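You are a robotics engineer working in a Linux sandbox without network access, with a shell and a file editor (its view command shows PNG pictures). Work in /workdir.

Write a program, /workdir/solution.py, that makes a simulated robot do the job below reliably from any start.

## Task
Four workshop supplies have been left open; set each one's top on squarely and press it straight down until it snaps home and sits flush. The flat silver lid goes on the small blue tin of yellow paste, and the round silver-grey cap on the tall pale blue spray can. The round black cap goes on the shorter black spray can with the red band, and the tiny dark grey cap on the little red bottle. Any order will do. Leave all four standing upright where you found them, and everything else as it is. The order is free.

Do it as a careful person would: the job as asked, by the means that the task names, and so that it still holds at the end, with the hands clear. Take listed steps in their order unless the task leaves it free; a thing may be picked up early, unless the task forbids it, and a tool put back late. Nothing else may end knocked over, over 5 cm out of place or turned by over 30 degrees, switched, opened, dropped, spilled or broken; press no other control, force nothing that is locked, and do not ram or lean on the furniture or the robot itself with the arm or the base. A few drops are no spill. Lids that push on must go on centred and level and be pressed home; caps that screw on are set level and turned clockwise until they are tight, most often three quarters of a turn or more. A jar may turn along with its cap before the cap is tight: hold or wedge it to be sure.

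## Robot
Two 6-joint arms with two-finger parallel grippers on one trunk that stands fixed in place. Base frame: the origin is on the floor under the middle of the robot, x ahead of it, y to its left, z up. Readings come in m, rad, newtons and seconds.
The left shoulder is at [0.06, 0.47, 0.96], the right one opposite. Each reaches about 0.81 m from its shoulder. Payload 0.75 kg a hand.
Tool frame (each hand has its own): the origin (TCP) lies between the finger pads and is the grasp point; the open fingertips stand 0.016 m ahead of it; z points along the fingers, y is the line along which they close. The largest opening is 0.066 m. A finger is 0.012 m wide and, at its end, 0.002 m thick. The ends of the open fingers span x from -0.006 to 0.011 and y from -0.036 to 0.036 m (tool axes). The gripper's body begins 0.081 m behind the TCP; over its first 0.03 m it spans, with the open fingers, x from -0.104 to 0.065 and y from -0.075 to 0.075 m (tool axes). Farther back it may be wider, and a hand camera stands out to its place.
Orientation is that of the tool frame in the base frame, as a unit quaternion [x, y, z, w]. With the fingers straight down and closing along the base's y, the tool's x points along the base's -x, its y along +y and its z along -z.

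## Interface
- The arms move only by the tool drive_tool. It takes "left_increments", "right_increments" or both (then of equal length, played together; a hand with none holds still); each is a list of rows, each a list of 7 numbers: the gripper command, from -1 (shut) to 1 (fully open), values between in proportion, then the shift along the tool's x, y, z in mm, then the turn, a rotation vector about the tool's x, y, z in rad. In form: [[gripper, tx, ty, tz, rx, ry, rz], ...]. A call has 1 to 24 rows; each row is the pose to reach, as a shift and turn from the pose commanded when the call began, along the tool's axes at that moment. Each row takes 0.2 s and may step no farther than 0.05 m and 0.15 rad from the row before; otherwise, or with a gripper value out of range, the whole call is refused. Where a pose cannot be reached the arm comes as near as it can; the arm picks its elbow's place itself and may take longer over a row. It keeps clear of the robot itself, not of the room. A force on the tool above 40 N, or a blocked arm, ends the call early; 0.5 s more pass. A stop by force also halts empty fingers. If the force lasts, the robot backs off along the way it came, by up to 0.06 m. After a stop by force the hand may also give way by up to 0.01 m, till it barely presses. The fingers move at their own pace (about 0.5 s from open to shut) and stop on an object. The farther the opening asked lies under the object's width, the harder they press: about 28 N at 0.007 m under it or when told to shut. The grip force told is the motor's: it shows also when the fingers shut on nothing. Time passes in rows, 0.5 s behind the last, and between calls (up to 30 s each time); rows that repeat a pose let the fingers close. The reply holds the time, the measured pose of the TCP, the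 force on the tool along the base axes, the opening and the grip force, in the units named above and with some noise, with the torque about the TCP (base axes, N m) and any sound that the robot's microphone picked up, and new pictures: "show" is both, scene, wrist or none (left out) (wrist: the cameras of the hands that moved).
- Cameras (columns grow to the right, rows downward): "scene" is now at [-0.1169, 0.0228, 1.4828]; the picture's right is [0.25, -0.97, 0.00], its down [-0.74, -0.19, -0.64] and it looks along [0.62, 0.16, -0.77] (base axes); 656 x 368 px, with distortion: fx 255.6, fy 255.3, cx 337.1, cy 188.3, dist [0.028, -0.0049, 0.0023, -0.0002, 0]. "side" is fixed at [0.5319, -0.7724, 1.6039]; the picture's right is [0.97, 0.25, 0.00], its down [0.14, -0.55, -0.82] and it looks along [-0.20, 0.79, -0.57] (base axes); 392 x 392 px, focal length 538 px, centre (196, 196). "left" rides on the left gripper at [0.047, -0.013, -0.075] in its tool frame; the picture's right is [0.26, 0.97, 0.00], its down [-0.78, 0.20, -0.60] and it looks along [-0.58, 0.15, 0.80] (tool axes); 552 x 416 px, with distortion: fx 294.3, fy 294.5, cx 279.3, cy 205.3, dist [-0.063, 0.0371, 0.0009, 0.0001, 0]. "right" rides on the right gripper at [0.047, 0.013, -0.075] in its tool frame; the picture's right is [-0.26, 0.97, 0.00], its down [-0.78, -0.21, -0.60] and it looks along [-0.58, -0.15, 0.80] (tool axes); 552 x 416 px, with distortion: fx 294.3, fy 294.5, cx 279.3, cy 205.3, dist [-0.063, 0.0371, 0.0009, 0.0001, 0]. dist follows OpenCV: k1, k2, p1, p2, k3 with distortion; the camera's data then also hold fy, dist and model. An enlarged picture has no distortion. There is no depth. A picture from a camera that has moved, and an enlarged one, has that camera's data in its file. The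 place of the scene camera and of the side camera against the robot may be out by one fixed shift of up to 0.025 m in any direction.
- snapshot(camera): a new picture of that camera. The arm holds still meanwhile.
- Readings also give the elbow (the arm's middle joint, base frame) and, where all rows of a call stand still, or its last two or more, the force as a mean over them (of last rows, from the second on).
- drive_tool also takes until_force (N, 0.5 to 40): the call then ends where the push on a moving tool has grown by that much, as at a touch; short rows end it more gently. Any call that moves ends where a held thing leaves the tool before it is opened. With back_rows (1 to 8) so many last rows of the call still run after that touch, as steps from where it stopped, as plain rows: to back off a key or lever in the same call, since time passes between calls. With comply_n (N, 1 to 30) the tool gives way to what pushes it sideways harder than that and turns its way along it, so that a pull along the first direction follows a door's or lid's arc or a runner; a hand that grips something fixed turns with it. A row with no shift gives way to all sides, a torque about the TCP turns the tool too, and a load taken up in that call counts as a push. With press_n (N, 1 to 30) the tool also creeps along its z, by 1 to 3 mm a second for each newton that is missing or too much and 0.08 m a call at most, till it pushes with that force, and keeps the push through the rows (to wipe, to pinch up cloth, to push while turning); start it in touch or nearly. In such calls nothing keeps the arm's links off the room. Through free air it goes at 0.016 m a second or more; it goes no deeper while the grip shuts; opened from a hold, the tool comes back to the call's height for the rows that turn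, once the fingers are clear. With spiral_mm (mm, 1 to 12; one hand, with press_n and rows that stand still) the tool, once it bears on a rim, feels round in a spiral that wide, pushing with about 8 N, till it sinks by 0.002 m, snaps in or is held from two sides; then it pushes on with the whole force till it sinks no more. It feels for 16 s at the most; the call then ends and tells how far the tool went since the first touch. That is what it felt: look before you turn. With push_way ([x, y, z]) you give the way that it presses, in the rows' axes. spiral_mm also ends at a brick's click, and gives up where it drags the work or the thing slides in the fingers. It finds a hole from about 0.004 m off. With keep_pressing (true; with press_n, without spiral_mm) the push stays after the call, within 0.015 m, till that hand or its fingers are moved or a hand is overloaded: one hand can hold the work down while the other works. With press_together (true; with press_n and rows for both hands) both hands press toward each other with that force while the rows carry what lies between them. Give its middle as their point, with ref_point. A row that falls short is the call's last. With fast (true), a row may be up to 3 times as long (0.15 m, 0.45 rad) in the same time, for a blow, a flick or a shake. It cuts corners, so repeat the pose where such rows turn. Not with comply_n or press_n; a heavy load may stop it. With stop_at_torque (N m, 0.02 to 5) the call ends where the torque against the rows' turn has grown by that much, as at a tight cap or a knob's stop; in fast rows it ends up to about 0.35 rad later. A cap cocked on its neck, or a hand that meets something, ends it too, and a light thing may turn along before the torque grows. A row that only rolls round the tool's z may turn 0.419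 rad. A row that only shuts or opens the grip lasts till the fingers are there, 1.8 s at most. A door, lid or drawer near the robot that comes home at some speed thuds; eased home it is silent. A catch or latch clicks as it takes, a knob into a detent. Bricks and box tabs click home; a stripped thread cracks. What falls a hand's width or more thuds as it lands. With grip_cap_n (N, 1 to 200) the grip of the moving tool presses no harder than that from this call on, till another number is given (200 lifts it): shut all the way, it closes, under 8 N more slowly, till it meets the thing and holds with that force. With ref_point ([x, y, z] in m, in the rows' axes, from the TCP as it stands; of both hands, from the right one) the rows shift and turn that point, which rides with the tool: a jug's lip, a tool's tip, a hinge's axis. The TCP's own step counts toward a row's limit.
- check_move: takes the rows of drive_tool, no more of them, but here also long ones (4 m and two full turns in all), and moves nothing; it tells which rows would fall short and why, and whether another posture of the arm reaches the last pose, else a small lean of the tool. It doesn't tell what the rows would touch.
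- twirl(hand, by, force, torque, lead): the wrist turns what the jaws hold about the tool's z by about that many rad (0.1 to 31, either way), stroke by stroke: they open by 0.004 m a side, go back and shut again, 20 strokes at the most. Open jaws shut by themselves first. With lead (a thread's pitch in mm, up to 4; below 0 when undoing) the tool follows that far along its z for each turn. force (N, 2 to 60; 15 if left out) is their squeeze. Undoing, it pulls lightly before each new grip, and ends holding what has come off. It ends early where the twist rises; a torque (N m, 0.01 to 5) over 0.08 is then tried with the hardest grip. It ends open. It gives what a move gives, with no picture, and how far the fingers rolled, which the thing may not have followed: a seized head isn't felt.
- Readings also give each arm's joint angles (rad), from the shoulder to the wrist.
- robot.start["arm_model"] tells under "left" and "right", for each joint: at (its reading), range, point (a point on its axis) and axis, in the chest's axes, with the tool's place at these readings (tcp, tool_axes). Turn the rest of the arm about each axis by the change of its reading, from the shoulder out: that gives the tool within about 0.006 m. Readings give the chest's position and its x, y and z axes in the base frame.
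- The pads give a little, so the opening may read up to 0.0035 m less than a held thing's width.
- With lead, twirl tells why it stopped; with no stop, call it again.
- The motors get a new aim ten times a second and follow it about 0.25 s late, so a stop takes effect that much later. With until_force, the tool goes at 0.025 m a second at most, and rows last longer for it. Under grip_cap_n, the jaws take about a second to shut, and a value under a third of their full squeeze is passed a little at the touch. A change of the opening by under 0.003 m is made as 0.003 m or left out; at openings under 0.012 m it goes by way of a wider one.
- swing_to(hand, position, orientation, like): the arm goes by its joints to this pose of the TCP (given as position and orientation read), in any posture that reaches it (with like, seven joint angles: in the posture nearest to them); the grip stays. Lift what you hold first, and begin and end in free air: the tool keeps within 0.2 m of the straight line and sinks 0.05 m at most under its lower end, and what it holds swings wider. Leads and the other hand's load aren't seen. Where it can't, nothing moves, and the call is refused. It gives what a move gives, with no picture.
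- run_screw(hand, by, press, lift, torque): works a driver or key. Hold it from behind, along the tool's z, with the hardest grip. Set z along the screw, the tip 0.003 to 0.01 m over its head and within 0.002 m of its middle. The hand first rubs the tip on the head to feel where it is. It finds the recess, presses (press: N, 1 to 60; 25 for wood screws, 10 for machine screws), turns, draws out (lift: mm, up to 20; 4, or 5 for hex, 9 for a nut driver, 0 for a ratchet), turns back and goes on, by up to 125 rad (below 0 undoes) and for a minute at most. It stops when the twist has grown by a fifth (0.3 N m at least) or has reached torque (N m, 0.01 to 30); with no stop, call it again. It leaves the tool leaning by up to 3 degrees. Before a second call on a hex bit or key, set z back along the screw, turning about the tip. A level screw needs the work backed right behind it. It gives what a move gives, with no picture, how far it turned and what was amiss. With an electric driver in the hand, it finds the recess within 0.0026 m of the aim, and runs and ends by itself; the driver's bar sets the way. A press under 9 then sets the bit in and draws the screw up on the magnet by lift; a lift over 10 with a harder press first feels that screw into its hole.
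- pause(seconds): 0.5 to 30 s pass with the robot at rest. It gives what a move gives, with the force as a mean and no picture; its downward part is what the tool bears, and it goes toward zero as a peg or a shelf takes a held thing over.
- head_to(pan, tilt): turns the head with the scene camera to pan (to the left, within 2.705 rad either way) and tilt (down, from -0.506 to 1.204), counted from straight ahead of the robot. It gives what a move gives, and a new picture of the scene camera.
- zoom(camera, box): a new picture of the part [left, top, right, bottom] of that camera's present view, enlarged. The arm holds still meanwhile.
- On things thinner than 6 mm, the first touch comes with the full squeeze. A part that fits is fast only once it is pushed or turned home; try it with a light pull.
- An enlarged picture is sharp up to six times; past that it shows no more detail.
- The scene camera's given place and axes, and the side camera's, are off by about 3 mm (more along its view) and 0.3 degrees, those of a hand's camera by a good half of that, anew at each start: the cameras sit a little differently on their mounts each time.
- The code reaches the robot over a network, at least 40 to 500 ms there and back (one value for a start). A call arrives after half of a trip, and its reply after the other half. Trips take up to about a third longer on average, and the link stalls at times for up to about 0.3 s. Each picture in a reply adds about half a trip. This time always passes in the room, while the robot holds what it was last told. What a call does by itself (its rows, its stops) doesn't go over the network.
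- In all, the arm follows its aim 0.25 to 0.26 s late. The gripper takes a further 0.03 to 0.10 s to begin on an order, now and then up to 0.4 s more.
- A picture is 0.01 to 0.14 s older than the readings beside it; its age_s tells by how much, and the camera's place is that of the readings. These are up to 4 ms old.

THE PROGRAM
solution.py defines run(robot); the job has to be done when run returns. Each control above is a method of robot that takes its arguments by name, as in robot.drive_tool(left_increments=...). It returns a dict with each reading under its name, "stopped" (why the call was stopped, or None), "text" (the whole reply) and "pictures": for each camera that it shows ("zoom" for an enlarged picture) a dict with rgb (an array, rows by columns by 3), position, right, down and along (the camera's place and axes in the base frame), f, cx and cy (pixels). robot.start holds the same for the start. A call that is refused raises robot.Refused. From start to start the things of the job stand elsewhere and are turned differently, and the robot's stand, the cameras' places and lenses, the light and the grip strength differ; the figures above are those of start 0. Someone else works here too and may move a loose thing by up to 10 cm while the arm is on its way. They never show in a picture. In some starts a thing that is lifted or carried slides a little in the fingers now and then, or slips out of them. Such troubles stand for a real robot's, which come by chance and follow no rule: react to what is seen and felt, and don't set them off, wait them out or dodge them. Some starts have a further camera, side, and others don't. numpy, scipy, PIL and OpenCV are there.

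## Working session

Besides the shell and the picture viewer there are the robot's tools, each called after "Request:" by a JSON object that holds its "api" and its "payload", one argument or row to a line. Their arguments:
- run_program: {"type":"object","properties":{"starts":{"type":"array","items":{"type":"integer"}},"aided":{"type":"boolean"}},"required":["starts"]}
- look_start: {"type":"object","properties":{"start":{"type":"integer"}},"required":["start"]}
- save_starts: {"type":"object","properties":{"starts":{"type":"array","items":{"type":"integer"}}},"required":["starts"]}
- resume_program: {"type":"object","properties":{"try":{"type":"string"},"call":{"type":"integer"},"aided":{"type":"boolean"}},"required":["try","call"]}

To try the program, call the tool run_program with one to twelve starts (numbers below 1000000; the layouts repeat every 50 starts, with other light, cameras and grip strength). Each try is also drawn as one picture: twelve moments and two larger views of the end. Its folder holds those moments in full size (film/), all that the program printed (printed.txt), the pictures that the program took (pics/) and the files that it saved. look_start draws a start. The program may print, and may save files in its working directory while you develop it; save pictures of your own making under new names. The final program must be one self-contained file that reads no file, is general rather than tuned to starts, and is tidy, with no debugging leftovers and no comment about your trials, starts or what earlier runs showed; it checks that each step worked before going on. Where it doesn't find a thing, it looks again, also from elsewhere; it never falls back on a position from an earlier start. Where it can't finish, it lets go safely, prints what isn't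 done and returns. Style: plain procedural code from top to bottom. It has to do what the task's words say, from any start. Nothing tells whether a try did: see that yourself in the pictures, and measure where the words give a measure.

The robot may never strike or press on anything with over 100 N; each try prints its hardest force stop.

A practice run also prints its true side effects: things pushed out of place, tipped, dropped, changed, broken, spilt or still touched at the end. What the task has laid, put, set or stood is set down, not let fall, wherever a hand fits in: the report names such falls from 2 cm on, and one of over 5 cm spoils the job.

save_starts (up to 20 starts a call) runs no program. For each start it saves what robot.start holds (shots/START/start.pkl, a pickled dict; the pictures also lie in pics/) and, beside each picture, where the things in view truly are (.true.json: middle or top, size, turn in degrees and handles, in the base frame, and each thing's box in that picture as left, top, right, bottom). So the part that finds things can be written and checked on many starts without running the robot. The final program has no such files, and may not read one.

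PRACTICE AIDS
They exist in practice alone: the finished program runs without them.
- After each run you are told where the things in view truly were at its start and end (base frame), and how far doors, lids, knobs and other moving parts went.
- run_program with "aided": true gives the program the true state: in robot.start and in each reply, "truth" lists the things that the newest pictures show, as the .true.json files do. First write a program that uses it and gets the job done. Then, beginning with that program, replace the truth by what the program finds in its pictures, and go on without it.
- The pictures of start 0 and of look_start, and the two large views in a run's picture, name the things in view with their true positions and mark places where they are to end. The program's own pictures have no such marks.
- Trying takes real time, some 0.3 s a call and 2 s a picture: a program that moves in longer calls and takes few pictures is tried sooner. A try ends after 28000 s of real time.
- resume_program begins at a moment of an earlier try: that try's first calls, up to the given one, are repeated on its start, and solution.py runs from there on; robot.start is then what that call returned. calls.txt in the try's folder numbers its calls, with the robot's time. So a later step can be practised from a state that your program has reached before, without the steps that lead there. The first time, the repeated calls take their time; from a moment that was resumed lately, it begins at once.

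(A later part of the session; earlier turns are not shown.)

```bash
cd /workdir && wc runs/035_start205/log.txt && cut -c1-200 runs/035_start205/log.txt | head -200
```

```text
  220  4759 23429 runs/035_start205/log.txt
  calibrated 5
  calibrated 5
FOUND 1 bluan:0.57 | blaan:0.61 | tinin:0.98 | botle:0.59 | silap:0.76 | blaap:0.88 | lidid:0.97 | tinap:0.92 |
== lid move l-24 p 33 r  0 h -90 c 4.5 t 69
 route 1.04 n13 legs3
 look 2 1 0.96 [ 0.   0.4  0.3  0.1 -0.  -0.2] [394.3  -7.6 899.9] lid:[400  -5 902] t0 y-90.0
 look 3 1 0.94 [ 0.1 -0.2  0.   0.   0.  -0. ] [394.4  -7.8 899.9] lid:[400  -5 902] t0 y-90.0
 look 4 1 0.95 [ 0.1 -0.4  0.2 -0.  -0.   0.1] [394.5  -8.2 900.2] lid:[400  -5 902] t0 y-90.0
 off [-0.4 -0.3 -0.   0.2 -0.1  0.2] F [-5.9  7.1  2.1]
 held 5 1 0.95 0.95 slip [ 0.2 -0.  -0.  -0.   0.1  0. ] base REL [-80.7 112.9   0.2  -0.   -0.1 -41.6] sw [ 0. -0.] gap 40.7 lid:[400  -6 903] t0 y-90.0 tin:[ 481 -118  908] t0 y-48.0
 held 6 1 0.95 0.95 slip [ 0.  -0.  -0.1 -0.  -0.   0. ] base REL [-81.  113.5  25.   -0.5  -0.  -42. ] sw [0. 0.] gap 40.7 lid:[399  -5 927] t1 y-91.0 tin:[ 481 -118  908] t0 y-48.0
 follow tinin:0.98 :0.98 | [-0.  0.  0.]
 route 5.61 n131 legs3 spot [570. 210. 900.] -100.00
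 held 7 1 0.94 0.94 slip [ 0.1 -0.  -0.1 -0.   0.1 -0. ] base REL [ 95.9 332.2  18.1  -0.1   0.2 -51.8] sw [0. 0.] gap 40.7 lid:[575 214 920] t0 y-100.0 tin:[ 481 -118  908] t0 y-48.0
FOUND 8 lidid:0.95 :0.95 ^:0.00 | bluan:0.61 :0.61 | blaan:0.60 :0.60 | tinin:0.98 :0.98 | botle:0.60 :0.60 | silap:0.77 :0.77 | blaap:0.88 :0.88 | tinap:0.91 :0.91 |
== lid move l  0 p 27 r  0 h-100 c 0.3 t 160
 route 0.89 n15 legs3
 look 9 1 0.94 [-0.1  1.2  1.  -0.  -0.   0.1] [569.7 209.7 900. ] lid:[574 213 902] t0 y-100.0
 look 10 1 0.95 [ 0.1 -0.   0.1  0.  -0.   0. ] [569.7 209.7 900. ] lid:[574 213 902] t0 y-100.0
 look 11 1 0.94 [ 0.   0.  -0.   0.   0.  -0.1] [569.7 209.7 900. ] lid:[574 213 902] t0 y-100.0
 off [-1.   0.9 -0.1 -0.3 -0.3  0.6] F [19.8 -7.  -2.3]
 held 12 1 0.93 0.93 slip [-0.6  0.2 -0.9 -0.2 -0.1  0. ] base REL [ 93.5 330.8   1.7  -0.2   0.2 -51.2] sw [0. 0.] gap 40.7 lid:[573 214 904] t0 y-100.0 tin:[ 481 -118  908] t0 y-48.0
 held 13 1 0.94 0.94 slip [ 0.2 -0.  -0.4 -0.1  0.2 -0. ] base REL [ 93.1 332.3  21.3  -0.1  -0.4 -51.3] sw [0. 0.] gap 40.7 lid:[573 215 924] t0 y-100.0 tin:[ 481 -118  908] t0 y-48.0
 follow tinin:0.98 :0.98 | [0. 0. 0.]
 route 0.14 n1 legs1 spot [570. 210. 900.] -90.00
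 held 14 1 0.96 0.96 slip [ 0.1 -0.  -0.2 -0.1  0.1 -0. ] base REL [ 94.7 331.3  20.   -0.   -0.1 -41.3] sw [0. 0.] gap 40.7 lid:[574 214 922] t0 y-90.0 tin:[ 481 -118  908] t0 y-48.0
FOUND 15 lidid:0.94 :0.94 ^:0.00 | bluan:0.62 :0.62 | blaan:0.61 :0.61 | tinin:0.98 :0.98 | botle:0.60 :0.60 | silap:0.78 :0.78 | blaap:0.87 :0.87 | tinap:0.92 :0.92 |
== lid move l  0 p 24 r  0 h -90 c 0.1 t 247
 route 0.84 n11 legs3
 look 16 1 0.95 [-0.4 -0.7  0.3  0.1 -0.   0.1] [568.8 209.3 900. ] lid:[573 213 902] t0 y-90.0
 look 17 1 0.95 [ 0.1 -0.1 -0.   0.  -0.   0. ] [569.  209.3 900. ] lid:[573 213 902] t0 y-90.0
 look 18 1 0.96 [ 0.1  0.   0.  -0.   0.  -0.1] [569.1 209.3 900. ] lid:[573 213 902] t0 y-90.0
 off [-0.6  0.5 -0.7  0.1 -0.7  0.6] F [ 9.6 -4.2 -3.5]
 held 19 1 0.95 0.95 slip [-0.6  0.1 -1.  -0.2 -0.2  0.1] base REL [ 94.  330.1   1.4  -0.2   0.2 -41.4] sw [0. 0.] gap 40.7 lid:[573 213 904] t0 y-90.0 tin:[ 481 -118  908] t0 y-48.0
 held 20 1 0.96 0.96 slip [ 0.2 -0.  -0.4 -0.1  0.2 -0. ] base REL [ 93.7 330.8  22.5   0.   -0.2 -41.5] sw [0. 0.] gap 40.7 lid:[573 213 925] t0 y-90.0 tin:[ 481 -118  908] t0 y-48.0
 follow tinin:0.98 :0.98 | [-0.  0.  0.]
 route 0.13 n1 legs1 spot [570. 210. 900.] -80.00
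 held 21 1 0.95 0.95 slip [ 0.1 -0.  -0.2 -0.1  0.1 -0. ] base REL [ 95.2 332.6  19.8  -0.1   0.1 -31. ] sw [0. 0.] gap 40.7 lid:[575 215 922] t0 y-79.0 tin:[ 481 -118  908] t0 y-48.0
FOUND 22 lidid:0.94 :0.94 ^:0.00 | bluan:0.63 :0.63 | blaan:0.61 :0.61 | tinin:0.98 :0.98 | botle:0.71 :0.60 | silap:0.78 :0.78 | blaap:0.88 :0.88 | tinap:0.91 :0.91 |
== lid move l  0 p 21 r  0 h -80 c 0.0 t 332
 route 0.77 n20 legs2
 look 23 1 0.95 [-0.1 -0.7  0.2  0.1 -0.   0.1] [569.2 209.5 900.1] lid:[573 213 902] t0 y-80.0
 look 24 1 0.95 [-0.1 -0.2  0.   0.   0.  -0. ] [569.  209.3 900.1] lid:[573 213 902] t0 y-80.0
 look 25 1 0.95 [ 0.2  0.  -0.2  0.   0.  -0. ] [569.3 209.3 899.9] lid:[573 213 902] t0 y-80.0
 off [-0.3 -0.   0.2  0.6  0.6 -0.4] F [-16.    4.5  -0.9]
 held 26 1 0.95 0.95 slip [ 0.1  0.2 -0.4 -0.2  0.  -0.1] base REL [ 93.7 330.5   0.2  -0.1  -0.  -31.3] sw [0. 0.] gap 40.7 lid:[573 213 902] t0 y-80.0 tin:[ 481 -118  908] t0 y-48.0
 held 27 1 0.95 0.95 slip [ 0.1 -0.  -0.2 -0.1  0.1 -0. ] base REL [ 94.  332.2  24.1  -0.4  -0.  -31.1] sw [0. 0.] gap 40.7 lid:[574 214 926] t0 y-80.0 tin:[ 481 -118  908] t0 y-48.0
 follow tinin:0.98 :0.98 | [-0.  0.  0.]
 route 0.14 n1 legs1 spot [570. 210. 900.] -65.00
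 held 28 1 0.95 0.95 slip [ 0.1 -0.  -0.1 -0.   0.1 -0. ] base REL [ 94.1 331.5  20.2   0.1  -0.2 -16.5] sw [0. 0.] gap 40.7 lid:[574 214 922] t0 y-65.0 tin:[ 481 -118  908] t0 y-48.0
FOUND 29 lidid:0.93 :0.93 ^:0.00 | bluan:0.63 :0.63 | blaan:0.61 :0.61 | tinin:0.98 :0.98 | botle:0.71 :0.71 | silap:0.78 :0.78 | blaap:0.87 :0.87 | tinap:0.92 :0.92 |
== lid move l  0 p 21 r  0 h -65 c 0.0 t 429
 route 0.81 n19 legs3
 look 30 1 0.95 [ 0.2 -0.7 -0.2  0.1  0.   0.2] [570.1 209.7 900.1] lid:[575 213 902] t0 y-64.0
 look 31 1 0.95 [ 0.1 -0.1 -0.   0.   0.  -0. ] [570.2 209.6 900. ] lid:[575 213 902] t0 y-64.0
 look 32 1 0.95 [ 0.1  0.1  0.1 -0.  -0.   0. ] [570.4 209.6 900.1] lid:[575 213 902] t0 y-64.0
 off [-1.  -0.2 -0.1 -0.9 -0.4  0.3] F [20.1 -9.1  0.1]
 held 33 1 0.95 0.95 slip [-0.6  0.2 -0.9 -0.2 -0.2 -0.1] base REL [ 95.3 330.7   1.2  -0.2   0.1 -15.9] sw [0. 0.] gap 40.7 lid:[575 213 904] t0 y-64.0 tin:[ 481 -118  908] t0 y-48.0
 held 34 1 0.95 0.95 slip [ 0.2 -0.1 -0.4 -0.   0.2 -0.1] base REL [ 95.1 331.7  20.    0.2  -0.3 -15.7] sw [0. 0.] gap 40.7 lid:[574 214 922] t0 y-64.0 tin:[ 481 -118  908] t0 y-48.0
 follow tinin:0.98 :0.98 | [ 0. -0. -0.]
 route 0.13 n1 legs1 spot [570. 210. 900.] -75.00
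 held 35 1 0.95 0.95 slip [ 0.1 -0.  -0.2 -0.   0.1 -0. ] base REL [ 93.1 329.9  16.2   0.7  -0.3 -26.3] sw [0. 0.] gap 40.7 lid:[573 212 918] t1 y-75.0 tin:[ 481 -118  908] t0 y-48.0
FOUND 36 lidid:0.92 :0.92 ^:0.00 | bluan:0.63 :0.63 | blaan:0.60 :0.60 | tinin:0.98 :0.98 | botle:0.71 :0.71 | silap:0.78 :0.78 | blaap:0.87 :0.87 | tinap:0.92 :0.92 |
== lid move l  0 p 18 r  0 h -75 c 0.0 t 515
 route 0.82 n32 legs3
 look 37 1 0.95 [ 0.1 -0.7  0.1  0.1 -0.   0.1] [570.3 210.9 900.1] lid:[574 214 902] t0 y-75.0
 look 38 1 0.95 [ 0.3 -0.2  0.1 -0.  -0.  -0.1] [570.7 210.7 900.2] lid:[574 214 902] t0 y-75.0
 look 39 1 0.96 [-0.2 -0.1  0.  -0.  -0.   0. ] [570.6 210.6 900.2] lid:[574 214 902] t0 y-75.0
 off [ 0.1 -0.5 -0.2 -0.1  0.9  0.2] F [-13.8   5.4  -0.3]
 held 40 1 0.95 0.95 slip [ 0.4  0.2 -0.2 -0.1  0.2 -0.1] base REL [ 95.2 332.1   0.3  -0.1  -0.3 -26.2] sw [0. 0.] gap 40.7 lid:[575 214 902] t0 y-75.0 tin:[ 481 -118  908] t0 y-48.0
 held 41 1 0.95 0.95 slip [ 0.1 -0.  -0.1 -0.   0.1 -0. ] base REL [ 95.2 333.   27.3  -0.6  -0.4 -26.7] sw [0. 0.] gap 40.7 lid:[575 215 929] t1 y-75.0 tin:[ 481 -118  908] t0 y-48.0
 follow tinin:0.98 :0.98 | [ 0. -0. -0.]
 route 0.12 n1 legs1 spot [570. 210. 900.] -70.00
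 held 42 1 0.95 0.95 slip [ 0.   0.  -0.1 -0.   0.1 -0. ] base REL [ 95.1 330.9  18.7   0.1  -0.3 -21.3] sw [0. 0.] gap 40.7 lid:[575 213 921] t0 y-70.0 tin:[ 481 -118  908] t0 y-48.0
FOUND 43 lidid:0.93 :0.93 ^:0.00 | bluan:0.63 :0.63 | blaan:0.61 :0.61 | tinin:0.98 :0.98 | botle:0.71 :0.71 | silap:0.78 :0.78 | blaap:0.87 :0.87 | tinap:0.92 :0.92 |
== tiny cap set l  0 p 15 r  0 h -20 c 0.0 t 591
 route 0.53 n10 legs2
 look 44 1 0.92 [ 0.1 -0.   0.1  0.   0.  -0. ] [396.6 342.  900.3] tiny cap:[400 345 907] t0 y-90.0
 look 45 1 0.92 [-0.2  0.1 -0.3 -0.   0.   0. ] [396.4 342.1 899.9] tiny cap:[400 345 907] t0 y-90.0
 look 46 1 0.85 [ 0.3  0.1  0.2 -0.   0.  -0. ] [396.8 342.2 900.1] tiny cap:[400 345 907] t0 y-90.0
 off [ 0.8 -1.   0.2 -0.2 -0.  -0. ] F [-10.9   3.4  -4.2]
 held 47 1 0.88 0.88 slip [-0.8  0.1 -0.3 -0.  -1.   0.1] base REL [-99.5  50.8   0.7  -1.    0.4   0. ] sw [ 0. -0.] gap 15.2 tiny cap:[401 345 908] t1 y-92.0 bottle:[500 294 925] t0 y-15.0
 held 48 1 0.89 0.89 slip [ 0.  -0.  -0.1  0.   0.   0. ] base REL [-100.4   51.4   19.5   -0.6    0.3    0. ] sw [ 0. -0.] gap 15.2 tiny cap:[400 345 927] t1 y-92.0 bottle:[500 294 925] t0 y-15.0
 follow botle:0.68 :0.68 | [ 0.1 -0.1  0. ]
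 setting c0.0 h335 r0
 route 0.62 n8 legs2
 held 49 1 0.91 0.91 slip [ 0.  -0.   0.   0.1  0.1  0. ] base 0.76 [-0.6 -0.2 -0.6  0.  -0.1  0.1] REL [ 1.6  3.9 71.2  0.3 -0.1  0. ] sw [ 0. -0.] gap 15.2 tiny cap:[502 298 978] t0 y-96.0 bottle:[5
 held 50 1 0.88 0.88 slip [ 0.  -0.  -0.   0.   0.1  0. ] base 0.73 [ 0.2 -0.1 -0.1  0.   0.  -0.5] REL [-0.1  0.6 65.6  0.2 -0.1  0. ] sw [ 0. -0.] gap 15.2 tiny cap:[500 294 972] t0 y-97.0 bottle:[5
 held 51 1 0.91 0.91 slip [-0.  0.  0.  0. -0.  0.] base 0.67 [-0.   0.   1.   0.1  0.1 -0. ] REL [ 0.1 -0.3 51.3 -0.1  0.6  0. ] sw [ 0. -0.] gap 15.2 tiny cap:[500 293 959] t1 y-97.0 bottle:[500 294
 held 52 1 0.90 0.90 slip [ 0.  0. -0. -0. -0.  0.] base 0.72 [-0.2 -0.1  0.  -0.  -0.  -0.3] REL [-0.7 -0.3 45.7  0.1 -0.2  0. ] sw [ 0. -0.] gap 14.5 tiny cap:[499 293 953] t0 y-97.0 bottle:[500 294
   step [ 0.3  0.4 44.8 -0.  -0.6  0. ] F [-1.4 -1.1  3.3] lead [ -4.6  -0.7   4.    8.6 -10.1  -4.5] gap 14.5
   step [ 0.8  0.1 44.9 -0.2 -0.4  0. ] F [ 3.4 -1.2  4.3] lead [ -4.9   0.3   7.8  10.2 -11.7  -5.3] gap 14.5
   step [ 0.9 -0.1 43.3 -0.4 -0.4  0. ] F [ 5.7 -1.2  6.4] lead [-4.4  1.1  5.9  9.3 -5.1 -6. ] gap 14.5
   step [ 0.3  0.  42.2 -0.4 -0.6  0. ] F [2.9 0.1 4. ] lead [-2.2  1.4  6.8  4.6 -4.9 -2.1] gap 14.5
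   step [-0.3 -0.4 41.7 -0.2 -0.7  0. ] F [ 4.7 -0.6  6.3] lead [-1.2  3.   8.3  5.1 -8.6 -1.3] gap 14.5
   step [-0.1  0.2 40.9 -0.4 -0.8  0. ] F [ 4.7 -1.8  8. ] lead [-0.   7.8  2.8  2.9 -1.3  2.3] gap 14.5
   step [ 0.   0.2 40.8 -0.4 -0.8  0. ] F [-3.1  0.9  4.3] lead [-0.1 10.9  3.   2.9 -1.2  2.2] gap 14.5
   step [ 0.   0.1 40.8 -0.4 -0.8  0. ] F [-0.2  0.8  8.9] lead [ 0.1 14.2  3.2  2.8 -1.2  2.4] gap 14.5
   step [ 0.  -0.  40.7 -0.4 -0.8  0. ] F [-9.2  3.3  5.5] lead [ 0.3 17.4  3.1  2.7 -1.   2.7] gap 14.5
   step [ 0.3 -0.2 40.6 -0.   0.3  0. ] F [-8.4  2.6  8. ] lead [ 0.6 20.7  2.3  7.8  1.3 -1. ] gap 14.5
   step [ 0.4 -0.2 40.6 -0.   0.3  0. ] F [-5.   0.3 10.4] lead [ 0.5 23.6  2.8  7.8  1.2 -1.1] gap 14.5
   EVENT 697.50 snap None
   step [ 0.7  0.2 39.7  0.1  0.3  0. ] F [-2.  -0.7 12.2] lead [-0.9 24.1  3.8  8.5  0.8 -2.7] gap 14.5
 end 53 True tiny cap:[501 294 947] t0 y-97.0 bottle:[501 294 925] t0 y-16.0
FOUND 54 lidid:0.93 :0.93 ^:0.00 | tinap:0.62 ^:0.83 ^:0.83 | bluan:0.63 :0.63 | blaan:0.61 :0.61 | tinin:0.98 :0.98 | silap:0.78 :0.78 | blaap:0.87 :0.87 |
== black cap set l  0 p 33 r  0 h  70 c 0.0 t 713
 route 0.58 n5 legs1
 look 55 1 0.82 [-0.2 -0.1  0.2 -0.   0.   0. ] [395.9 231.8 900.4] black cap:[400 235 919] t0 y-90.0
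 look 56 1 0.87 [ 0.4 -0.1 -0.2  0.  -0.  -0. ] [396.2 231.7 900.2] black cap:[400 235 919] t0 y-90.0
 look 57 1 0.87 [-0.   0.2 -0.1 -0.   0.  -0. ] [396.2 231.9 900.1] black cap:[400 235 919] t0 y-90.0
 off [ 0.1 -0.3  0.2  0.5  0.2 -0.2] F [-0.1  1.3  2.6]
 held 58 1 0.86 0.86 slip [-0.  -0.2  0.1 -0.1  0.1 -0. ] base REL [-110.5  104.3   -0.    -0.    -0.1    0. ] sw [-2.1 -0.1] gap 44.6 black cap:[400 235 919] t0 y-90.0 black can:[511 131 972] t0 y31.
 held 59 1 0.89 0.89 slip [ 0.2  0.  -0.1 -0.1  0.1 -0.1] base REL [-111.9  104.3   23.9    0.2    0.1    0. ] sw [-2.4  0.5] gap 44.6 black cap:[399 235 943] t0 y-90.0 black can:[511 131 972] t0 y31.
 follow blaan:0.47 :0.47 | [-0. -0. -0.]
 setting c0.0 h320 r0
 route 2.04 n95 legs3
 held 60 1 0.82 0.82 slip [ 0.1  0.   0.  -0.1  0.  -0.1] base 0.85 [-0.2  0.8  0.1 -0.  -0.  -0. ] REL [  0.8  -0.9 174.4   0.2  -0.4   0. ] sw [-2.4  0.4] gap 44.6 black cap:[ 512  130 1094] t0 y160
 held 61 1 0.82 0.82 slip [ 0.1 -0.  -0.2 -0.1  0.  -0.1] base 0.85 [ 0.  -0.1 -0.1 -0.   0.   0. ] REL [ -0.8  -0.2 169.8   0.    0.5   0. ] sw [-0.2  0.2] gap 45.5 black cap:[ 510  131 1089] t1 y160
 held 62 1 0.80 0.80 slip [ 0.  -0.  -0.1 -0.1  0.  -0.1] base 0.92 [ 0.3  0.2  0.   0.  -0.   0. ] REL [ -0.3  -0.3 157.9   0.4  -0.2   0. ] sw [-0.3  0.2] gap 45.5 black cap:[ 511  130 1077] t0 y160
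 held 63 1 0.82 0.82 slip [ 0.2 -0.1 -0.6 -0.1  0.1 -0.1] base 0.83 [-0.  -0.2  0.1  0.   0.   0. ] REL [  0.9  -1.1 147.8  -0.8   0.8   0. ] sw [-1.1 -0.6] gap 44.9 black cap:[ 513  130 1066] t1 y159
   step [ -0.   -0.3 144.6  -0.4   1.    0. ] F [ 16.2 -12.4   7.6] lead [  0.7 -22.4  -1.1  -1.9   0.3   4.5] gap 44.9
   step [  0.3  -0.4 144.4  -0.5   1.    0. ] F [ 15.  -12.1   7.7] lead [  0.9 -22.    2.   -2.7  -2.4   4.8] gap 44.9
   step [  0.1  -0.5 143.6  -0.5   1.    0. ] F [ 14.6 -11.9   8.2] lead [  1.3 -21.5   3.2  -3.   -3.8   5.4] gap 44.9
   step [ -0.   -0.3 142.7  -0.5   1.    0. ] F [ 16.  -11.4   7.6] lead [  1.3 -20.8   4.   -2.9  -5.5   5.3] gap 44.9
   step [  0.6  -0.5 141.4  -0.7   1.2   0. ] F [ 17.2 -12.1   9.5] lead [  0.4 -19.6   1.4  -1.4  -0.9   4.1] gap 44.9
   step [  0.3  -0.3 141.3  -0.7   1.2   0. ] F [ 7.5 -4.3  1.4] lead [  0.5 -18.2   2.3  -1.5   0.1   4.2] gap 44.9
   step [  0.4  -0.6 141.1   0.1   0.6   0. ] F [-15.7  12.5  -3.3] lead [ 0.1 20.5 -7.  -0.5  9.1  3.1] gap 44.9
   step [  0.5  -0.5 141.    0.2   0.4   0. ] F [-14.   11.   -1.8] lead [-0.  18.6 -0.4 -0.7  5.6  1. ] gap 44.9
   step [  0.3  -0.3 141.    0.3   0.3   0. ] F [-14.4  11.2  -2. ] lead [ 0.6 18.7  2.8 -2.8  5.5  3. ] gap 44.9
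   step [  0.1  -0.4 140.9   0.6   0.2   0. ] F [-13.9  10.4  -1.2] lead [ 0.4 18.   7.5 -1.5  3.4  2.5] gap 44.9
   step [ -0.   -0.4 140.8   0.7   0.1   0. ] F [-4.6  4.3  6.8] lead [ 0.3 18.  10.4 -1.1  3.4  3. ] gap 44.9
   step [ -0.   -0.4 140.8   0.7   0.1   0. ] F [ 0.6  0.  11.6] lead [ 0.3 19.7 10.4 -1.1  7.   3. ] gap 44.9
   EVENT 828.00 snap None
   step [ -0.9   0.5 139.8   1.    0.    0. ] F [-8.4  6.2  3.4] lead [-0.9 21.9  8.3  1.5  6.7  1.2] gap 44.9
 end 64 True black cap:[ 511  131 1058] t0 y159.0 black can:[511 131 972] t0 y31.0
FOUND 65 blaap:0.30 ^:0.74 ^:0.74 | lidid:0.93 :0.93 ^:0.00 | tinap:0.62 ^:0.89 ^:0.89 | bluan:0.63 :0.63 | tinin:0.98 :0.98 | silap:0.76 :0.76 |
== silver cap set r  0 p 45 r  0 h  50 c 0.2 t 845
 route 1.07 n272 legs3
 look 66 1 0.86 [ 0.1  0.2  0.1  0.   0.  -0. ] [396.  112.5 899.6] silver ca:[400 115 919] t0 y-90.0
 look 67 1 0.87 [ 0.1 -0.1  0.1 -0.  -0.   0. ] [396.1 112.4 899.7] silver ca:[400 115 919] t0 y-90.0
 look 68 1 0.77 [-0.3 -0.1  0.  -0.   0.   0. ] [395.8 112.3 899.7] silver ca:[400 115 919] t0 y-90.0
 off [ 1.1  1.8  2.6  0.2 -0.7  0. ] F [0.7 0.4 5.4]
 held 69 1 0.79 0.79 slip [-0.  -0.1 -0.7  0.1  0.1 -0.1] base REL [-68.5 130.1   0.4  -0.1   0.2   0. ] sw [-3.9  0. ] gap 47.6 silver ca:[400 115 919] t0 y-90.0 blue can:[468 -15 988] t0 y-107.0
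 held 70 1 0.86 0.86 slip [-0.2 -0.   0.1 -0.  -0.1 -0. ] base REL [-70.1 130.1  23.4   0.2  -0.1   0. ] sw [-3.8 -0.5] gap 47.6 silver ca:[398 115 942] t0 y-90.0 blue can:[468 -15 988] t0 y-107.0
 follow bluan:0.52 :0.52 | [-0.1  0.1  0.1]
 setting c0.0 h50 r0
 route 2.45 n87 legs3
 held 71 1 0.82 0.82 slip [ 0.  0. -0. -0.  0. -0.] base 0.56 [-2.7 -1.5 -0.1  0.  -0.   0. ] REL [  3.4   0.7 209.3  -0.1  -0.1   0. ] sw [-3.8 -0.6] gap 47.6 silver ca:[ 470  -16 1129] t0 y-90.0 blu
 head | [464.2 -18.3 899.8]
 held 72 1 0.80 0.80 slip [ 0.1  0.  -0.3 -0.1 -0.  -0.1] base 0.66 [-1.4 -0.   0.   0.  -0.   0. ] REL [  0.1   0.9 197.9  -0.3   0.2   0. ] sw [-1.2 -0.9] gap 48.8 silver ca:[ 468  -14 1117] t0 y-90
 held 73 1 0.72 0.72 slip [-0.   0.  -0.  -0.1 -0.  -0.1] base 0.82 [-0.4 -0.2  0.2 -0.   0.  -0. ] REL [  0.6  -0.6 188.1  -0.2  -0.4   0. ] sw [-1.2 -0.9] gap 48.8 silver ca:[ 468  -16 1107] t1 y-91
 held 74 1 0.80 0.80 slip [ 0.2  0.1 -0.4 -0.1  0.  -0.1] base 0.61 [ 1.1  0.9 -0.1 -0.   0.   0. ] REL [ -2.2  -3.7 177.8   0.3   0.2   0. ] sw [-1.9 -1.5] gap 48.3 silver ca:[ 467  -18 1097] t0 y-91
   step [ -0.2  -0.5 176.9   0.7   0.2   0. ] F [-2.8 -2.4  0.4] lead [-4.3 -6.1  0.6 15.  -4.3  1.9] gap 48.3
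   step [ -2.1   0.3 176.    1.3  -0.    0. ] F [-12.1 -12.1  -7.7] lead [-3.8 -3.8 -1.   6.9 -6.9  2.9] gap 48.3
   step [ -1.2  -0.3 176.3   1.1   0.1   0. ] F [-12.4 -12.6  -7.1] lead [-3.7 -2.7  1.5  0.9 -8.2  1.4] gap 48.3
   step [ -0.8  -0.4 176.2   1.    0.1   0. ] F [-4.4 -3.   1.1] lead [-2.8  0.6 -1.7 -0.3 -4.1  5.6] gap 48.1
   step [ -0.5  -0.2 175.3   1.1   0.2   0. ] F [-4.9 -5.1  0.7] lead [-2.4 -0.5  1.4 -1.2 -6.5  5.3] gap 48.1
   step [  0.4   0.2 174.1   0.9   0.1   0. ] F [2.8 3.7 6.9] lead [-3.4  0.8 -3.7  4.2  5.1  1.7] gap 48.1
   step [ -0.9  -1.  173.8   0.7   1.1   0. ] F [ -8.9 -10.8  -4.6] lead [-0.6 -0.3  2.1  9.1 -2.1 -0.2] gap 48.1
   step [ -1.3   0.  173.9  -0.1   0.1   0. ] F [15.4 17.4  9. ] lead [ -1.9 -37.2  12.6   7.2 -11.4   1.5] gap 48.1
   step [  0.4   0.1 174.2  -0.5  -0.1   0. ] F [12.1 13.4  7.2] lead [ -2.9 -36.7  16.6  11.6 -12.9  -2.1] gap 48.1
   step [ -0.3  -0.6 173.8  -0.6  -0.2   0. ] F [12.7 15.3  9.2] lead [ -3.5 -31.2   9.3  13.4  -6.   -3.4] gap 48.1
   step [ -0.5  -0.6 173.8  -0.5  -0.2   0. ] F [13.2 14.9 10. ] lead [ -2.6 -30.1  14.8   9.3 -16.4   0.8] gap 48.1
   step [  0.3   0.4 174.1  -1.   -0.9   0. ] F [12.3 13.9 10.6] lead [ -2.4 -25.3   9.7   8.2  -8.1   0. ] gap 48.1
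   step [  0.5   1.2 173.7  -0.3  -0.2   0. ] F [-12.2 -14.4  -2.4] lead [-3.1 13.3  1.9  8.6  3.  -1.2] gap 48.1
   step [ -0.1  -0.2 173.3  -0.2   0.2   0. ] F [-10.7 -13.1  -1.8] lead [-2.9 14.4  2.   7.4  4.5 -1.5] gap 48.1
   step [  0.   -0.2 173.3  -0.2   0.3   0. ] F [-7.2 -9.   3.6] lead [-3.6 15.8  4.1 10.3  2.8 -3.1] gap 48.1
   step [  0.1  -0.1 173.3  -0.2   0.2   0. ] F [-4.6 -4.4  7.5] lead [-3.5 18.1  3.9  9.7  3.8 -1.9] gap 48.1
   step [  0.4   0.1 173.3  -0.4   0.2   0. ] F [ -9.3 -12.1   1.7] lead [-3.4 19.6  3.7  9.7  8.2  0.1] gap 48.1
   step [  0.1  -0.1 173.1  -0.2   0.4   0. ] F [-5.7 -6.6  6.5] lead [-3.8 19.   8.7 10.6  4.8 -1.4] gap 48.1
   step [  0.1  -0.1 173.   -0.2   0.4   0. ] F [-5.8 -8.   4.1] lead [-3.8 20.8  8.3 10.6  8.  -1.4] gap 48.1
   step [  0.1   0.  173.   -0.2   0.4   0. ] F [ 2.6  1.8 15.4] lead [-4.  22.2  8.8 10.8 10.7 -1.6] gap 48.1
   EVENT 997.50 snap None
   step [ -0.7  -0.5 172.6   0.2   0.5   0. ] F [-3.4 -2.9 10.5] lead [-3.7 23.3 10.7  8.8  7.2 -3.5] gap 48.1
 end 75 True silver ca:[ 468  -15 1091] t0 y-92.0 blue can:[468 -15 988] t0 y-107.0
FOUND 76 silap:0.33 ^:0.76 ^:0.76 | blaap:0.30 ^:0.74 ^:0.74 | lidid:0.93 :0.92 ^:0.00 | tinap:0.64 ^:0.90 ^:0.90 | tinin:0.98 :0.98 |
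== lid move l  0 p 18 r  0 h -70 c 0.0 t 1015
 route 0.81 n9 legs3
 look 77 1 0.94 [ 0.4 -0.9  0.1  0.1  0.   0.2] [570.  208.6 900.3] lid:[574 212 902] t0 y-70.0
 look 78 1 0.95 [-0.3  0.1 -0.2  0.   0.   0. ] [569.7 208.7 900.1] lid:[574 212 902] t0 y-70.0
 look 79 1 0.96 [ 0.1 -0.   0.   0.  -0.   0.1] [569.8 208.6 900.1] lid:[574 212 902] t0 y-70.0
 off [-1.1 -0.5 -1.5 -0.1  1.2  0.2] F [-17.1   7.7  -0.6]
 held 80 1 0.95 0.95 slip [-0.2  0.2 -0.4 -0.1  0.4 -0.3] base REL [ 93.2 329.2   0.7   0.1  -0.4 -21. ] sw [0. 0.] gap 40.7 lid:[573 211 903] t0 y-69.0 tin:[ 481 -118  908] t0 y-48.0
 held 81 1 0.95 0.95 slip [ 0.1 -0.  -0.1  0.   0.1 -0.1] base REL [ 93.  329.7  25.1  -0.2  -0.5 -21. ] sw [0. 0.] gap 40.7 lid:[573 212 927] t0 y-69.0 tin:[ 481 -118  908] t0 y-48.0
 follow tinin:0.98 :0.98 | [-0. -0. -0.]
 route 2.59 n336 legs4 spot [395.  60. 900.] 10.00
 held 82 1 0.94 0.94 slip [ 0.1 -0.  -0.   0.   0.1 -0. ] base REL [-82.4 182.7  18.1   0.3  -0.3  58.9] sw [0. 0.] gap 40.7 lid:[398  64 920] t0 y10.0 tin:[ 481 -118  908] t0 y-48.0
FOUND 83 silap:0.33 ^:0.81 ^:0.81 | blaap:0.31 ^:0.73 ^:0.73 | lidid:0.98 :0.98 ^:0.00 | tinap:0.63 ^:0.90 ^:0.90 | tinin:0.98 :0.98 |
== lid set r  0 p 36 r  0 h  10 c 1.0 t 1112
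 route 1.17 n14 legs3
 look 84 1 0.94 [ 0.5 -0.4 -0.3 -0.   0.   0.3] [396.   59.3 900.1] lid:[401  62 902] t0 y10.0
 look 85 1 0.94 [ 0.2  0.7  0.2  0.  -0.   0. ] [396.2  59.9 900.3] lid:[401  62 902] t0 y10.0
 look 86 1 0.95 [ 0.  -0.6 -0.3 -0.   0.   0.1] [396.2  59.3 900. ] lid:[401  62 902] t0 y10.0
 off [-0.6 -1.  -0.2  0.7  0.3  0.8] F [ 7.4 23.3  0.1]
 held 87 1 0.95 0.95 slip [-0.5 -0.1 -0.7  0.1  0.2 -0.3] base REL [-78.8 178.6   1.    0.2   0.3  58.6] sw [0. 0.] gap 40.7 lid:[402  60 903] t0 y10.0 tin:[ 481 -118  908] t0 y-48.0
 held 88 1 0.95 0.95 slip [ 0.1  0.  -0.2  0.   0.1 -0. ] base REL [-79.3 177.9  17.3   0.6   0.9  58.7] sw [0. 0.] gap 40.7 lid:[401  59 919] t1 y10.0 tin:[ 481 -118  908] t0 y-48.0
 follow tinin:0.79 :0.79 | [-0.  0.  0.]
 setting c0.8 h131 r0
 route 2.56 n1081 legs5
 held 89 1 0.95 0.95 slip [ 0.1  0.1 -0.  -0.   0.1 -0. ] base 0.97 [ 0.1  0.2 -0.2 -0.   0.  -0.2] REL [ 0.4 -0.  37.9  0.1 -0.1  0.4] sw [ 0. -0.] gap 40.7 lid:[ 481 -117  940] t0 y132.0 tin:[ 481 -
```

```bash
cd /workdir && cat src/p6_plan.py
```

```text
# ---------------------------------------------------------------- planning

WORK_AREA = np.array([(0.3, -0.6), (0.8, 0.6)])
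ALL_TURNS = np.arange(72) * np.pi / 36
BLIND_PITCH = 60 * DEG  # beyond this the hand's camera no longer sees what stands under the held top
SHOVE = np.linspace(-48, 15, 7) * MM  # where the fingertips stand, from a lid's first middle, as they shove it along its length
SHOVE_GAP, SHOVE_REACH = 22 * MM, 39 * MM  # their opening, and how far the lid's middle lies ahead of them
CLUTTER = (0.63, 0.66, 0.76, 0.86), (0, 0.035, 0.045, 0.45)  # how high other things rise toward the back of the bench


def block(xs, ys, zs):
    """Points on the faces of a box given in mm, at most 14 mm apart."""
    steps = [np.linspace(low, high, int((high - low) / 14) + 2) for low, high in (xs, ys, zs)]
    points = np.stack(np.meshgrid(*steps), -1).reshape(-1, 3)
    return points[np.any((points == points.min(0)) | (points == points.max(0)), 1)] * MM


FINGER_POINTS = np.vstack([block((back, front), (0, thick), (z, z)) for z, back, front, thick in (
    (15.8, -2, 10, 2), (4, -6, 12, 7), (-10, -11, 15, 13), (-25, -16, 18, 20), (-40, -21, 21, 25), (-57, -26, 28, 27))])
PALM_POINTS = np.vstack([block((-30, 25), (-75, 75), (-100, -78)), block((40, 65), (-25, 25), (-100, -80)),
                         block((-40, 20), (-30, 30), (-145, -100)), block((-115, -60), (-22, 22), (-140, -95))])
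LIMB_RADII = np.array([32, 30, 30, 30, 28, 24, 20, 20, 20, 20, 28, 38, 38]) * MM  # from the hand to the elbow
TIP = np.array([(-1.2, 0, 15.8), (9.3, 0, 15.8)]) * MM
CAMERA_CORNER = np.array([65, 0, -80]) * MM


def from_core(thing, dx, dy):
    """How far points lie from a thing's core, seen from above, given their offsets from its middle."""
    if thing.core.any():
        (cos, sin), (length, width) = unit(thing.frame[:2, 0]).tolist(), thing.core.tolist()
        dx, dy = np.maximum(np.abs(cos * dx + sin * dy) - length, 0), np.maximum(np.abs(cos * dy - sin * dx) - width, 0)
    return np.sqrt(dx ** 2 + dy ** 2)


def clearance(job, arm, q, opening, beside=(), load=None):
    """How far the arm stays from the bench and the things, for each row of joint readings.

    The load is a top with its frame in the hand. It and the fingers may touch the things beside them, and the bench."""
    errors = job.errors[arm.errors]
    elbow, wrist, axes, tip = links(arm, bent(arm, errors, q))
    fingers = np.vstack([(FINGER_POINTS + (0, opening / 2, 0)) * (1, side, 1) for side in (-1, 1)])
    if load:
        fingers = np.vstack([fingers, placed(load[1], load[0].skin)])
    points = np.vstack([fingers, PALM_POINTS]) @ np.swapaxes(axes, 1, 2) + tip[:, None]
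    limbs = [wrist + 0.04 * axes[..., 2]] + [wrist + share * (elbow - wrist) for share in np.linspace(0, 1, len(LIMB_RADII) - 1)]
    points = np.concatenate([points, np.stack(limbs, 1)], 1) + errors[15:18]
    x, y, z = points.transpose(2, 0, 1).astype(np.float32, order="C")
    least = z - BENCH - np.interp(x, *CLUTTER).astype(np.float32)
    if beside:
        least[:, :len(fingers)] = 1
    for thing in job.things.values():
        if thing.frame is not None and not (load and thing is load[0]):
            first = len(fingers) if any(thing is other for other in beside) else 0
            place = thing.frame[:3, 3].tolist()
            away = from_core(thing, x[:, first:] - place[0], y[:, first:] - place[1])
            for radius, height in thing.bulk.tolist() if away.min() < 0.12 else ():
                out, over = away - radius, z[:, first:] - (place[2] + height)
                gap = np.sqrt(np.maximum(out, 0) ** 2 + np.maximum(over, 0) ** 2) + np.minimum(np.maximum(out, over), 0)
                least[:, first:] = np.minimum(least[:, first:], gap)
    least[:, -len(limbs):] -= LIMB_RADII
    return least.min(1)


def awkwardness(arm, q):
    """A cost for postures near the end of the arm's reach, a straight wrist or a joint's limit."""
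    margin = np.minimum(q - arm.limits[:, 0], arm.limits[:, 1] - q).min(-1)
    elbow, wrist = q[..., 2] - arm.bend, q[..., 4]
    cost = (np.maximum(0.2 / np.maximum(elbow - 0.15, 0.01) ** 2 - 0.5, 0) + 8 * np.maximum(0.55 - wrist, 0) ** 2
            + 10 * np.maximum(0.3 - margin, 0) ** 2 + 0.1 * q[..., 3] ** 2)
    return np.where((elbow < 0.2) | (wrist < 0.2) | (margin < 0.07), np.inf, cost)


def grip_frame(top, pitch, pushing=False):
    """The tool in the top's axes when its fingertips, leaning by pitch, grip the top or push on its middle."""
    axes = hand_frame((0, 0, 0), 0, pitch)
    tips = placed(axes, TIP)
    lowest = tips[tips[:, 2].argmin()]
    if pushing:
        return shifted(axes, UP * top.height - lowest - (tips.mean(0) - lowest) * (1, 0, 0) * np.exp(-pitch / (8 * DEG)))
    contact = lowest + (tips.mean(0) - lowest) * np.cos(pitch) ** 2
    rise = max(top.tip_height - lowest[2], top.soft * (9 * MM - placed(axes, CAMERA_CORNER)[2]))
    return shifted(axes, (2 * MM * np.sin(pitch) - contact[0], 0, min(rise, top.height - 8 * MM * top.soft - lowest[2])))


def bench_grip(top):
    """The tool against the spot where its top is set down: the top is level, or leans as far as keeps the camera off the bench."""
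    for lean in np.arange(0, 31, 3) * DEG:
        grip = shifted(resting(top, pose(turn((0, lean, 0)), (0, 0, 0)), 0.0), -UP * BENCH) @ inv(top.in_hand)
        if placed(grip, CAMERA_CORNER)[2] > 7 * MM:
            break
    return grip


def opening_for(top):
    return min(top.width + 14 * MM, FULL_GAP)


def tightness(room):
    return np.where(room < 3 * MM, np.inf, np.maximum(25 * MM - room, 0) ** 2 / (10 * MM) ** 2)


def heading_costs(job, arm, top, grip, spot, turns, heights, load):
    """What it costs the hand to come straight down on a frame, for each turn of the top against that frame."""
    q = joints_for(job, arm, [[raised(spot, height, turned) @ grip for height in heights] for turned in turns])
    costs = awkwardness(arm, q).max(1) + np.abs(q[:, 0, 3] - q[:, -1, 3])
    possible = np.isfinite(costs)
    if possible.any():
        beside = (top, top.base) if heights[0] or spot[2, 3] > BENCH + 3 * MM else (top,)
        room = clearance(job, arm, q[possible].reshape(-1, 6), opening_for(top), beside, load)
        costs[possible] += tightness(room.reshape(-1, len(heights)).min(1))
    return costs


def best_heading(job, arm, top, grip, spot, heights, load=None, any_way=False):
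    turns = ALL_TURNS if any_way or top.yaws == 1 else np.array([0, np.pi])
    costs = heading_costs(job, arm, top, grip, spot, turns, heights, load)
    return costs.min(), turns[costs.argmin()]


def rolls(top):
    """The angles about its long side at which the hand may meet a top over its base, each with its cost."""
    angles = (0, -7, 7, -11, 11, -15, 15) if top.yaws > 1 else (0,)
    return [(angle * DEG, 2 * bool(angle) + (angle / 10) ** 2) for angle in angles]


def plan_setting(job, arm, top, grip):
    """The best way to bring a gripped top down on its base: (cost, turn against the base, roll).

    Where the hand cannot bring the lid down level, it lays it on with one long edge first."""
    best = np.inf, 0.0, 0.0
    for roll, cost in rolls(top):
        if cost < best[0]:
            more, turned = best_heading(job, arm, top, hinged(roll, -np.sign(roll) * top.width / 2) @ grip, top.base.frame,
                                        (top.seat, top.base.height + top.hover), (top, inv(grip)))
            best = min(best, (cost + more, turned, roll))
    return best


def plan_grip(job, top, taking=True, setting=True, pushing=False):
    """The best hand, grip and heading for taking a top, for setting it on, for both, or for pushing it home.

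    After a failed try the costs are shuffled a little, so that another way gets its turn."""
    best = SimpleNamespace(cost=np.inf, setting=setting, pushing=pushing, shoving=0)
    flat = top.yaws > 1 and not pushing
    offsets = np.array((0, -12, 12, -24, 24)[:1 if not flat else 3 if setting else 5]) * MM
    pitches = np.arange(*(6, 73) if not flat else (-21, 46) if setting else (-36, 55), 3) * DEG
    arms = [arm for arm in job.arms.values() if arm.ready]
    for (roll, cost), offset, arm, pitch in itertools.product(rolls(top) if flat and top.level else [(0, 0)], offsets, arms, pitches):
        grip = hinged(roll, np.sign(roll) * top.width / 2) @ shifted(grip_frame(top, pitch, pushing), (offset, 0, 0))
        cost += 2 * (pitch - top.pitch) ** 2 + (pitch < 0) + 12 * max(pitch - BLIND_PITCH, 0) * (not pushing)
        cost += abs(offset) / (8 * MM) + job.random.uniform(0, min(top.failures, 2))
        turned = 0.0
        if cost < best.cost and taking:
            more, turned = best_heading(job, arm, top, grip, top.frame, (0, top.height + 8 * MM), any_way=pushing)
            cost += 0.6 * more
        if cost < best.cost and setting:
            cost += plan_setting(job, arm, top, grip)[0]
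        if cost < best.cost:
            vars(best).update(cost=cost, arm=arm, grip=grip, turned=turned)
            best.text = '%s%s p%3.0f r%3.0f h%4.0f c%4.1f' % (arm.name[0], '%3.0f' % (offset / MM), pitch / DEG, roll / DEG, ((turned + yaw_of(top.frame)) / DEG + 180) % 360 - 180, cost)  #dev
    return best


def along(top, turned, distance, height=0.0):
    """The level frame on the bench at a distance along a top's length, with the top's axes turned."""
    return standing(*top.frame[:2, 3], yaw_of(top.frame) + turned, height) @ pose(np.eye(3), (distance, 0, 0))


def plan_shove(job, top):
    """The best hand, grip and way for shoving a lid by one of its ends to where the fingers can get round it."""
    best, front = SimpleNamespace(cost=np.inf), bench_front(job)
    arms = [arm for arm in job.arms.values() if arm.ready]
    for arm, turned, way, pitch in itertools.product(arms, (0, np.pi), (-1, 1), np.arange(-27, 55, 3) * DEG):
        grip, end = grip_frame(top, pitch), along(top, turned, way * (SHOVE[-1] + SHOVE_REACH))
        q = joints_for(job, arm, [along(top, turned, way * distance) @ grip for distance in SHOVE])
        cost = 2 * (pitch - top.pitch) ** 2 + awkwardness(arm, q).max() + job.random.uniform(0, min(top.tries, 2))
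        if cost < best.cost and -way * pitch < 28 * DEG and end[0, 3] > front + top.radius:
            load = top, inv(grip) @ pose(np.eye(3), (way * SHOVE_REACH, 0, 0))
            cost += 0.3 * tightness(clearance(job, arm, q, SHOVE_GAP, (top,)).min())
            cost += 0.3 * tightness(clearance(job, arm, q[1:], SHOVE_GAP, (top,), load).min() + 8 * MM)
            cost += 5 * (1 - is_bare(job, placed(end, top.skin)[:, :2]).mean())
            cost += min(best_heading(job, arm, top, grip, end, (0, top.height + 8 * MM))[0], 10)
            if cost < best.cost:
                best = SimpleNamespace(cost=cost, arm=arm, grip=grip, turned=turned, shoving=way, pushing=False)
                best.setting = False; best.text = 'SHOVE %s %d p%3.0f h%4.0f c%4.1f' % (arm.name[0], way, pitch / DEG, ((turned + yaw_of(top.frame)) / DEG + 180) % 360 - 180, cost)  #dev
    return best


def plan_step(job, top):
    """What to do next with a top: push it home, set it on, or first carry or shove it to a better place."""
    if top.level and not top.pushed:
        push = plan_grip(job, top, setting=False, pushing=True)
        if np.isfinite(push.cost):
            return push
    best = plan_grip(job, top)
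    if best.cost > 3:
        move = plan_grip(job, top, setting=False)
        if move.cost > 15 and top.core.any() and not top.level:
            move = min(move, plan_shove(job, top), key=lambda plan: plan.cost)
        move.cost += plan_grip(job, top, taking=False).cost + 3 + 2 * top.tries
        best = min(best, move, key=lambda plan: plan.cost)
    return best


def free_spot(job, arm, top):
    """A frame on bare bench at which a held top can be set down, and from which it is best taken to its base."""
    others = [thing for thing in job.things.values() if thing is not top and thing.frame is not None]
    grip, ideal, best, least = bench_grip(top), plan_grip(job, top, taking=False), None, np.inf
    for place in itertools.product(np.arange(bench_front(job) + 0.045, 0.58, 0.025), np.arange(*WORK_AREA[:, 1], 0.03)):
        if (is_bare(job, place + ring(0, 1, 1, 1)[:, :2] * np.tile([0.015, 0.035], 16)[:, None]).mean() > 0.9
                and all(norm(thing.frame[:2, 3] - place) > thing.radius + 50 * MM for thing in others)):
            heights, load = (0, top.height + 8 * MM), (top, top.in_hand)
            costs = heading_costs(job, arm, top, grip, standing(*place), ALL_TURNS, heights, load) + 5 * norm(top.frame[:2, 3] - place)
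            if costs.min() < least and np.isfinite(ideal.cost):
                again = np.minimum(heading_costs(job, ideal.arm, top, ideal.grip, standing(*place), ALL_TURNS, heights, load), 30)
                costs += np.minimum(again, np.roll(again, len(again) // 2)) if top.yaws > 1 else again.min()
            if costs.min() < least:
                best, least = standing(*place, ALL_TURNS[costs.argmin()]), costs.min()
    return best


def waypoints(job, arm, goal, count, berth):
    """Postures at random about both ends of a way and between them, most of them raised, with a load level.

    With a berth (m) they all lie that much higher and nearer to the robot, and the load may tilt."""
    shares = np.clip(job.random.uniform(-0.5, 1.5, (count, 1)), 0, 1)
    plain = arm.q + shares * (goal - arm.q)
    frames = np.array([shifted(forward(arm, q), (-berth / 2, 0, berth)) for q in plain])
    if arm.held and not berth:
        frames = np.array([upright(frame @ arm.held.in_hand) for frame in frames]) @ inv(arm.held.in_hand)
    sizes = job.random.uniform(0.01, 0.2, (count, 1))
    frames[:, :3, 3] += sizes * job.random.normal((-0.2, 0, 0.4), 0.5, (count, 3)) * np.where(job.random.random((count, 3)) < 0.3, 0, 1)
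    q = inverse(arm, frames, 0.45)
    q[:, [3, 5]] = np.where(np.abs(q - plain) < 2, q, plain)[:, [3, 5]]
    return np.clip(q, *(arm.limits + (0.07, -0.07)).T)


def route(job, arm, goal):
    """Joint angles that lead to the goal well clear of everything, with a load kept level, over the bench and at the goal's height."""
    load = arm.held and (arm.held, arm.held.in_hand)
    opening, ends, barred = arm.gap if load else arm.opening, np.array([arm.q, goal]), 1e5
    end_room, end_tips, front = clearance(job, arm, ends, opening, load=load), links(arm, ends)[3], bench_front(job)

    def tolls(q):
        room, (_, _, axes, tips) = clearance(job, arm, q, opening, load=load), links(arm, q)
        away = norm(tips[:, None] - end_tips, axis=-1)
        needed = np.minimum(np.minimum(np.maximum(end_room, 0) + 0.05 * away, end_room + 0.4 * away).min(1) - 2 * MM, 8 * MM)
        toll = 1 + (np.maximum(35 * MM - room, 0) / (10 * MM)) ** 2 + 2 * np.minimum(awkwardness(arm, q), 50) + barred * (room < needed)
        if load:
            toll += np.abs(tips[:, 2] - end_tips[1, 2]) / 0.015 + 8 * (tips[:, 0] < front + 0.02) + 30 * (1 - axes[:, 2] @ load[1][:3, 2])
        return toll

    def apart(first, last):
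        return norm(links(arm, first)[3] - links(arm, last)[3], axis=-1) + 0.05 * norm(first - last, axis=-1)

    for count, berth in ((120, 0.0), (360, 0.0), (120, 0.15)):
        nodes = np.vstack([ends, waypoints(job, arm, goal, count, berth)])
        at_nodes = tolls(nodes)
        nodes, at_nodes = nodes[at_nodes < barred], at_nodes[at_nodes < barred]
        costs = apart(nodes[:, None], nodes[None]) * np.sqrt(np.outer(at_nodes, at_nodes)) + 0.05
        checked, best, least = set(), None, barred / 1000
        while len(checked) < 3 * count:
            before, path = dijkstra(costs, indices=0, return_predecessors=True)[1], [1]
            while path[0]:
                path.insert(0, before[path[0]])
            legs = list(zip(path, path[1:]))
            fresh = set(legs) - checked
            for a, b in fresh:
                q = np.linspace(nodes[a], nodes[b], int(np.abs(nodes[b] - nodes[a]).max() / 0.025) + 3)
                costs[a, b] = costs[b, a] = (apart(q[1:], q[:-1]).sum() + 0.01) * tolls(q).mean() + 0.05
            checked |= fresh
            total = sum(costs[leg] for leg in legs)
            if total < least:
                best, least = nodes[path[1:]], total
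            if not fresh:
                break
        if best is not None:
            job.dbg = '%.2f n%d legs%d' % (least, len(checked), len(best))  #dev
            return best
    raise Trouble("the %s arm finds no clear way" % arm.name)
```

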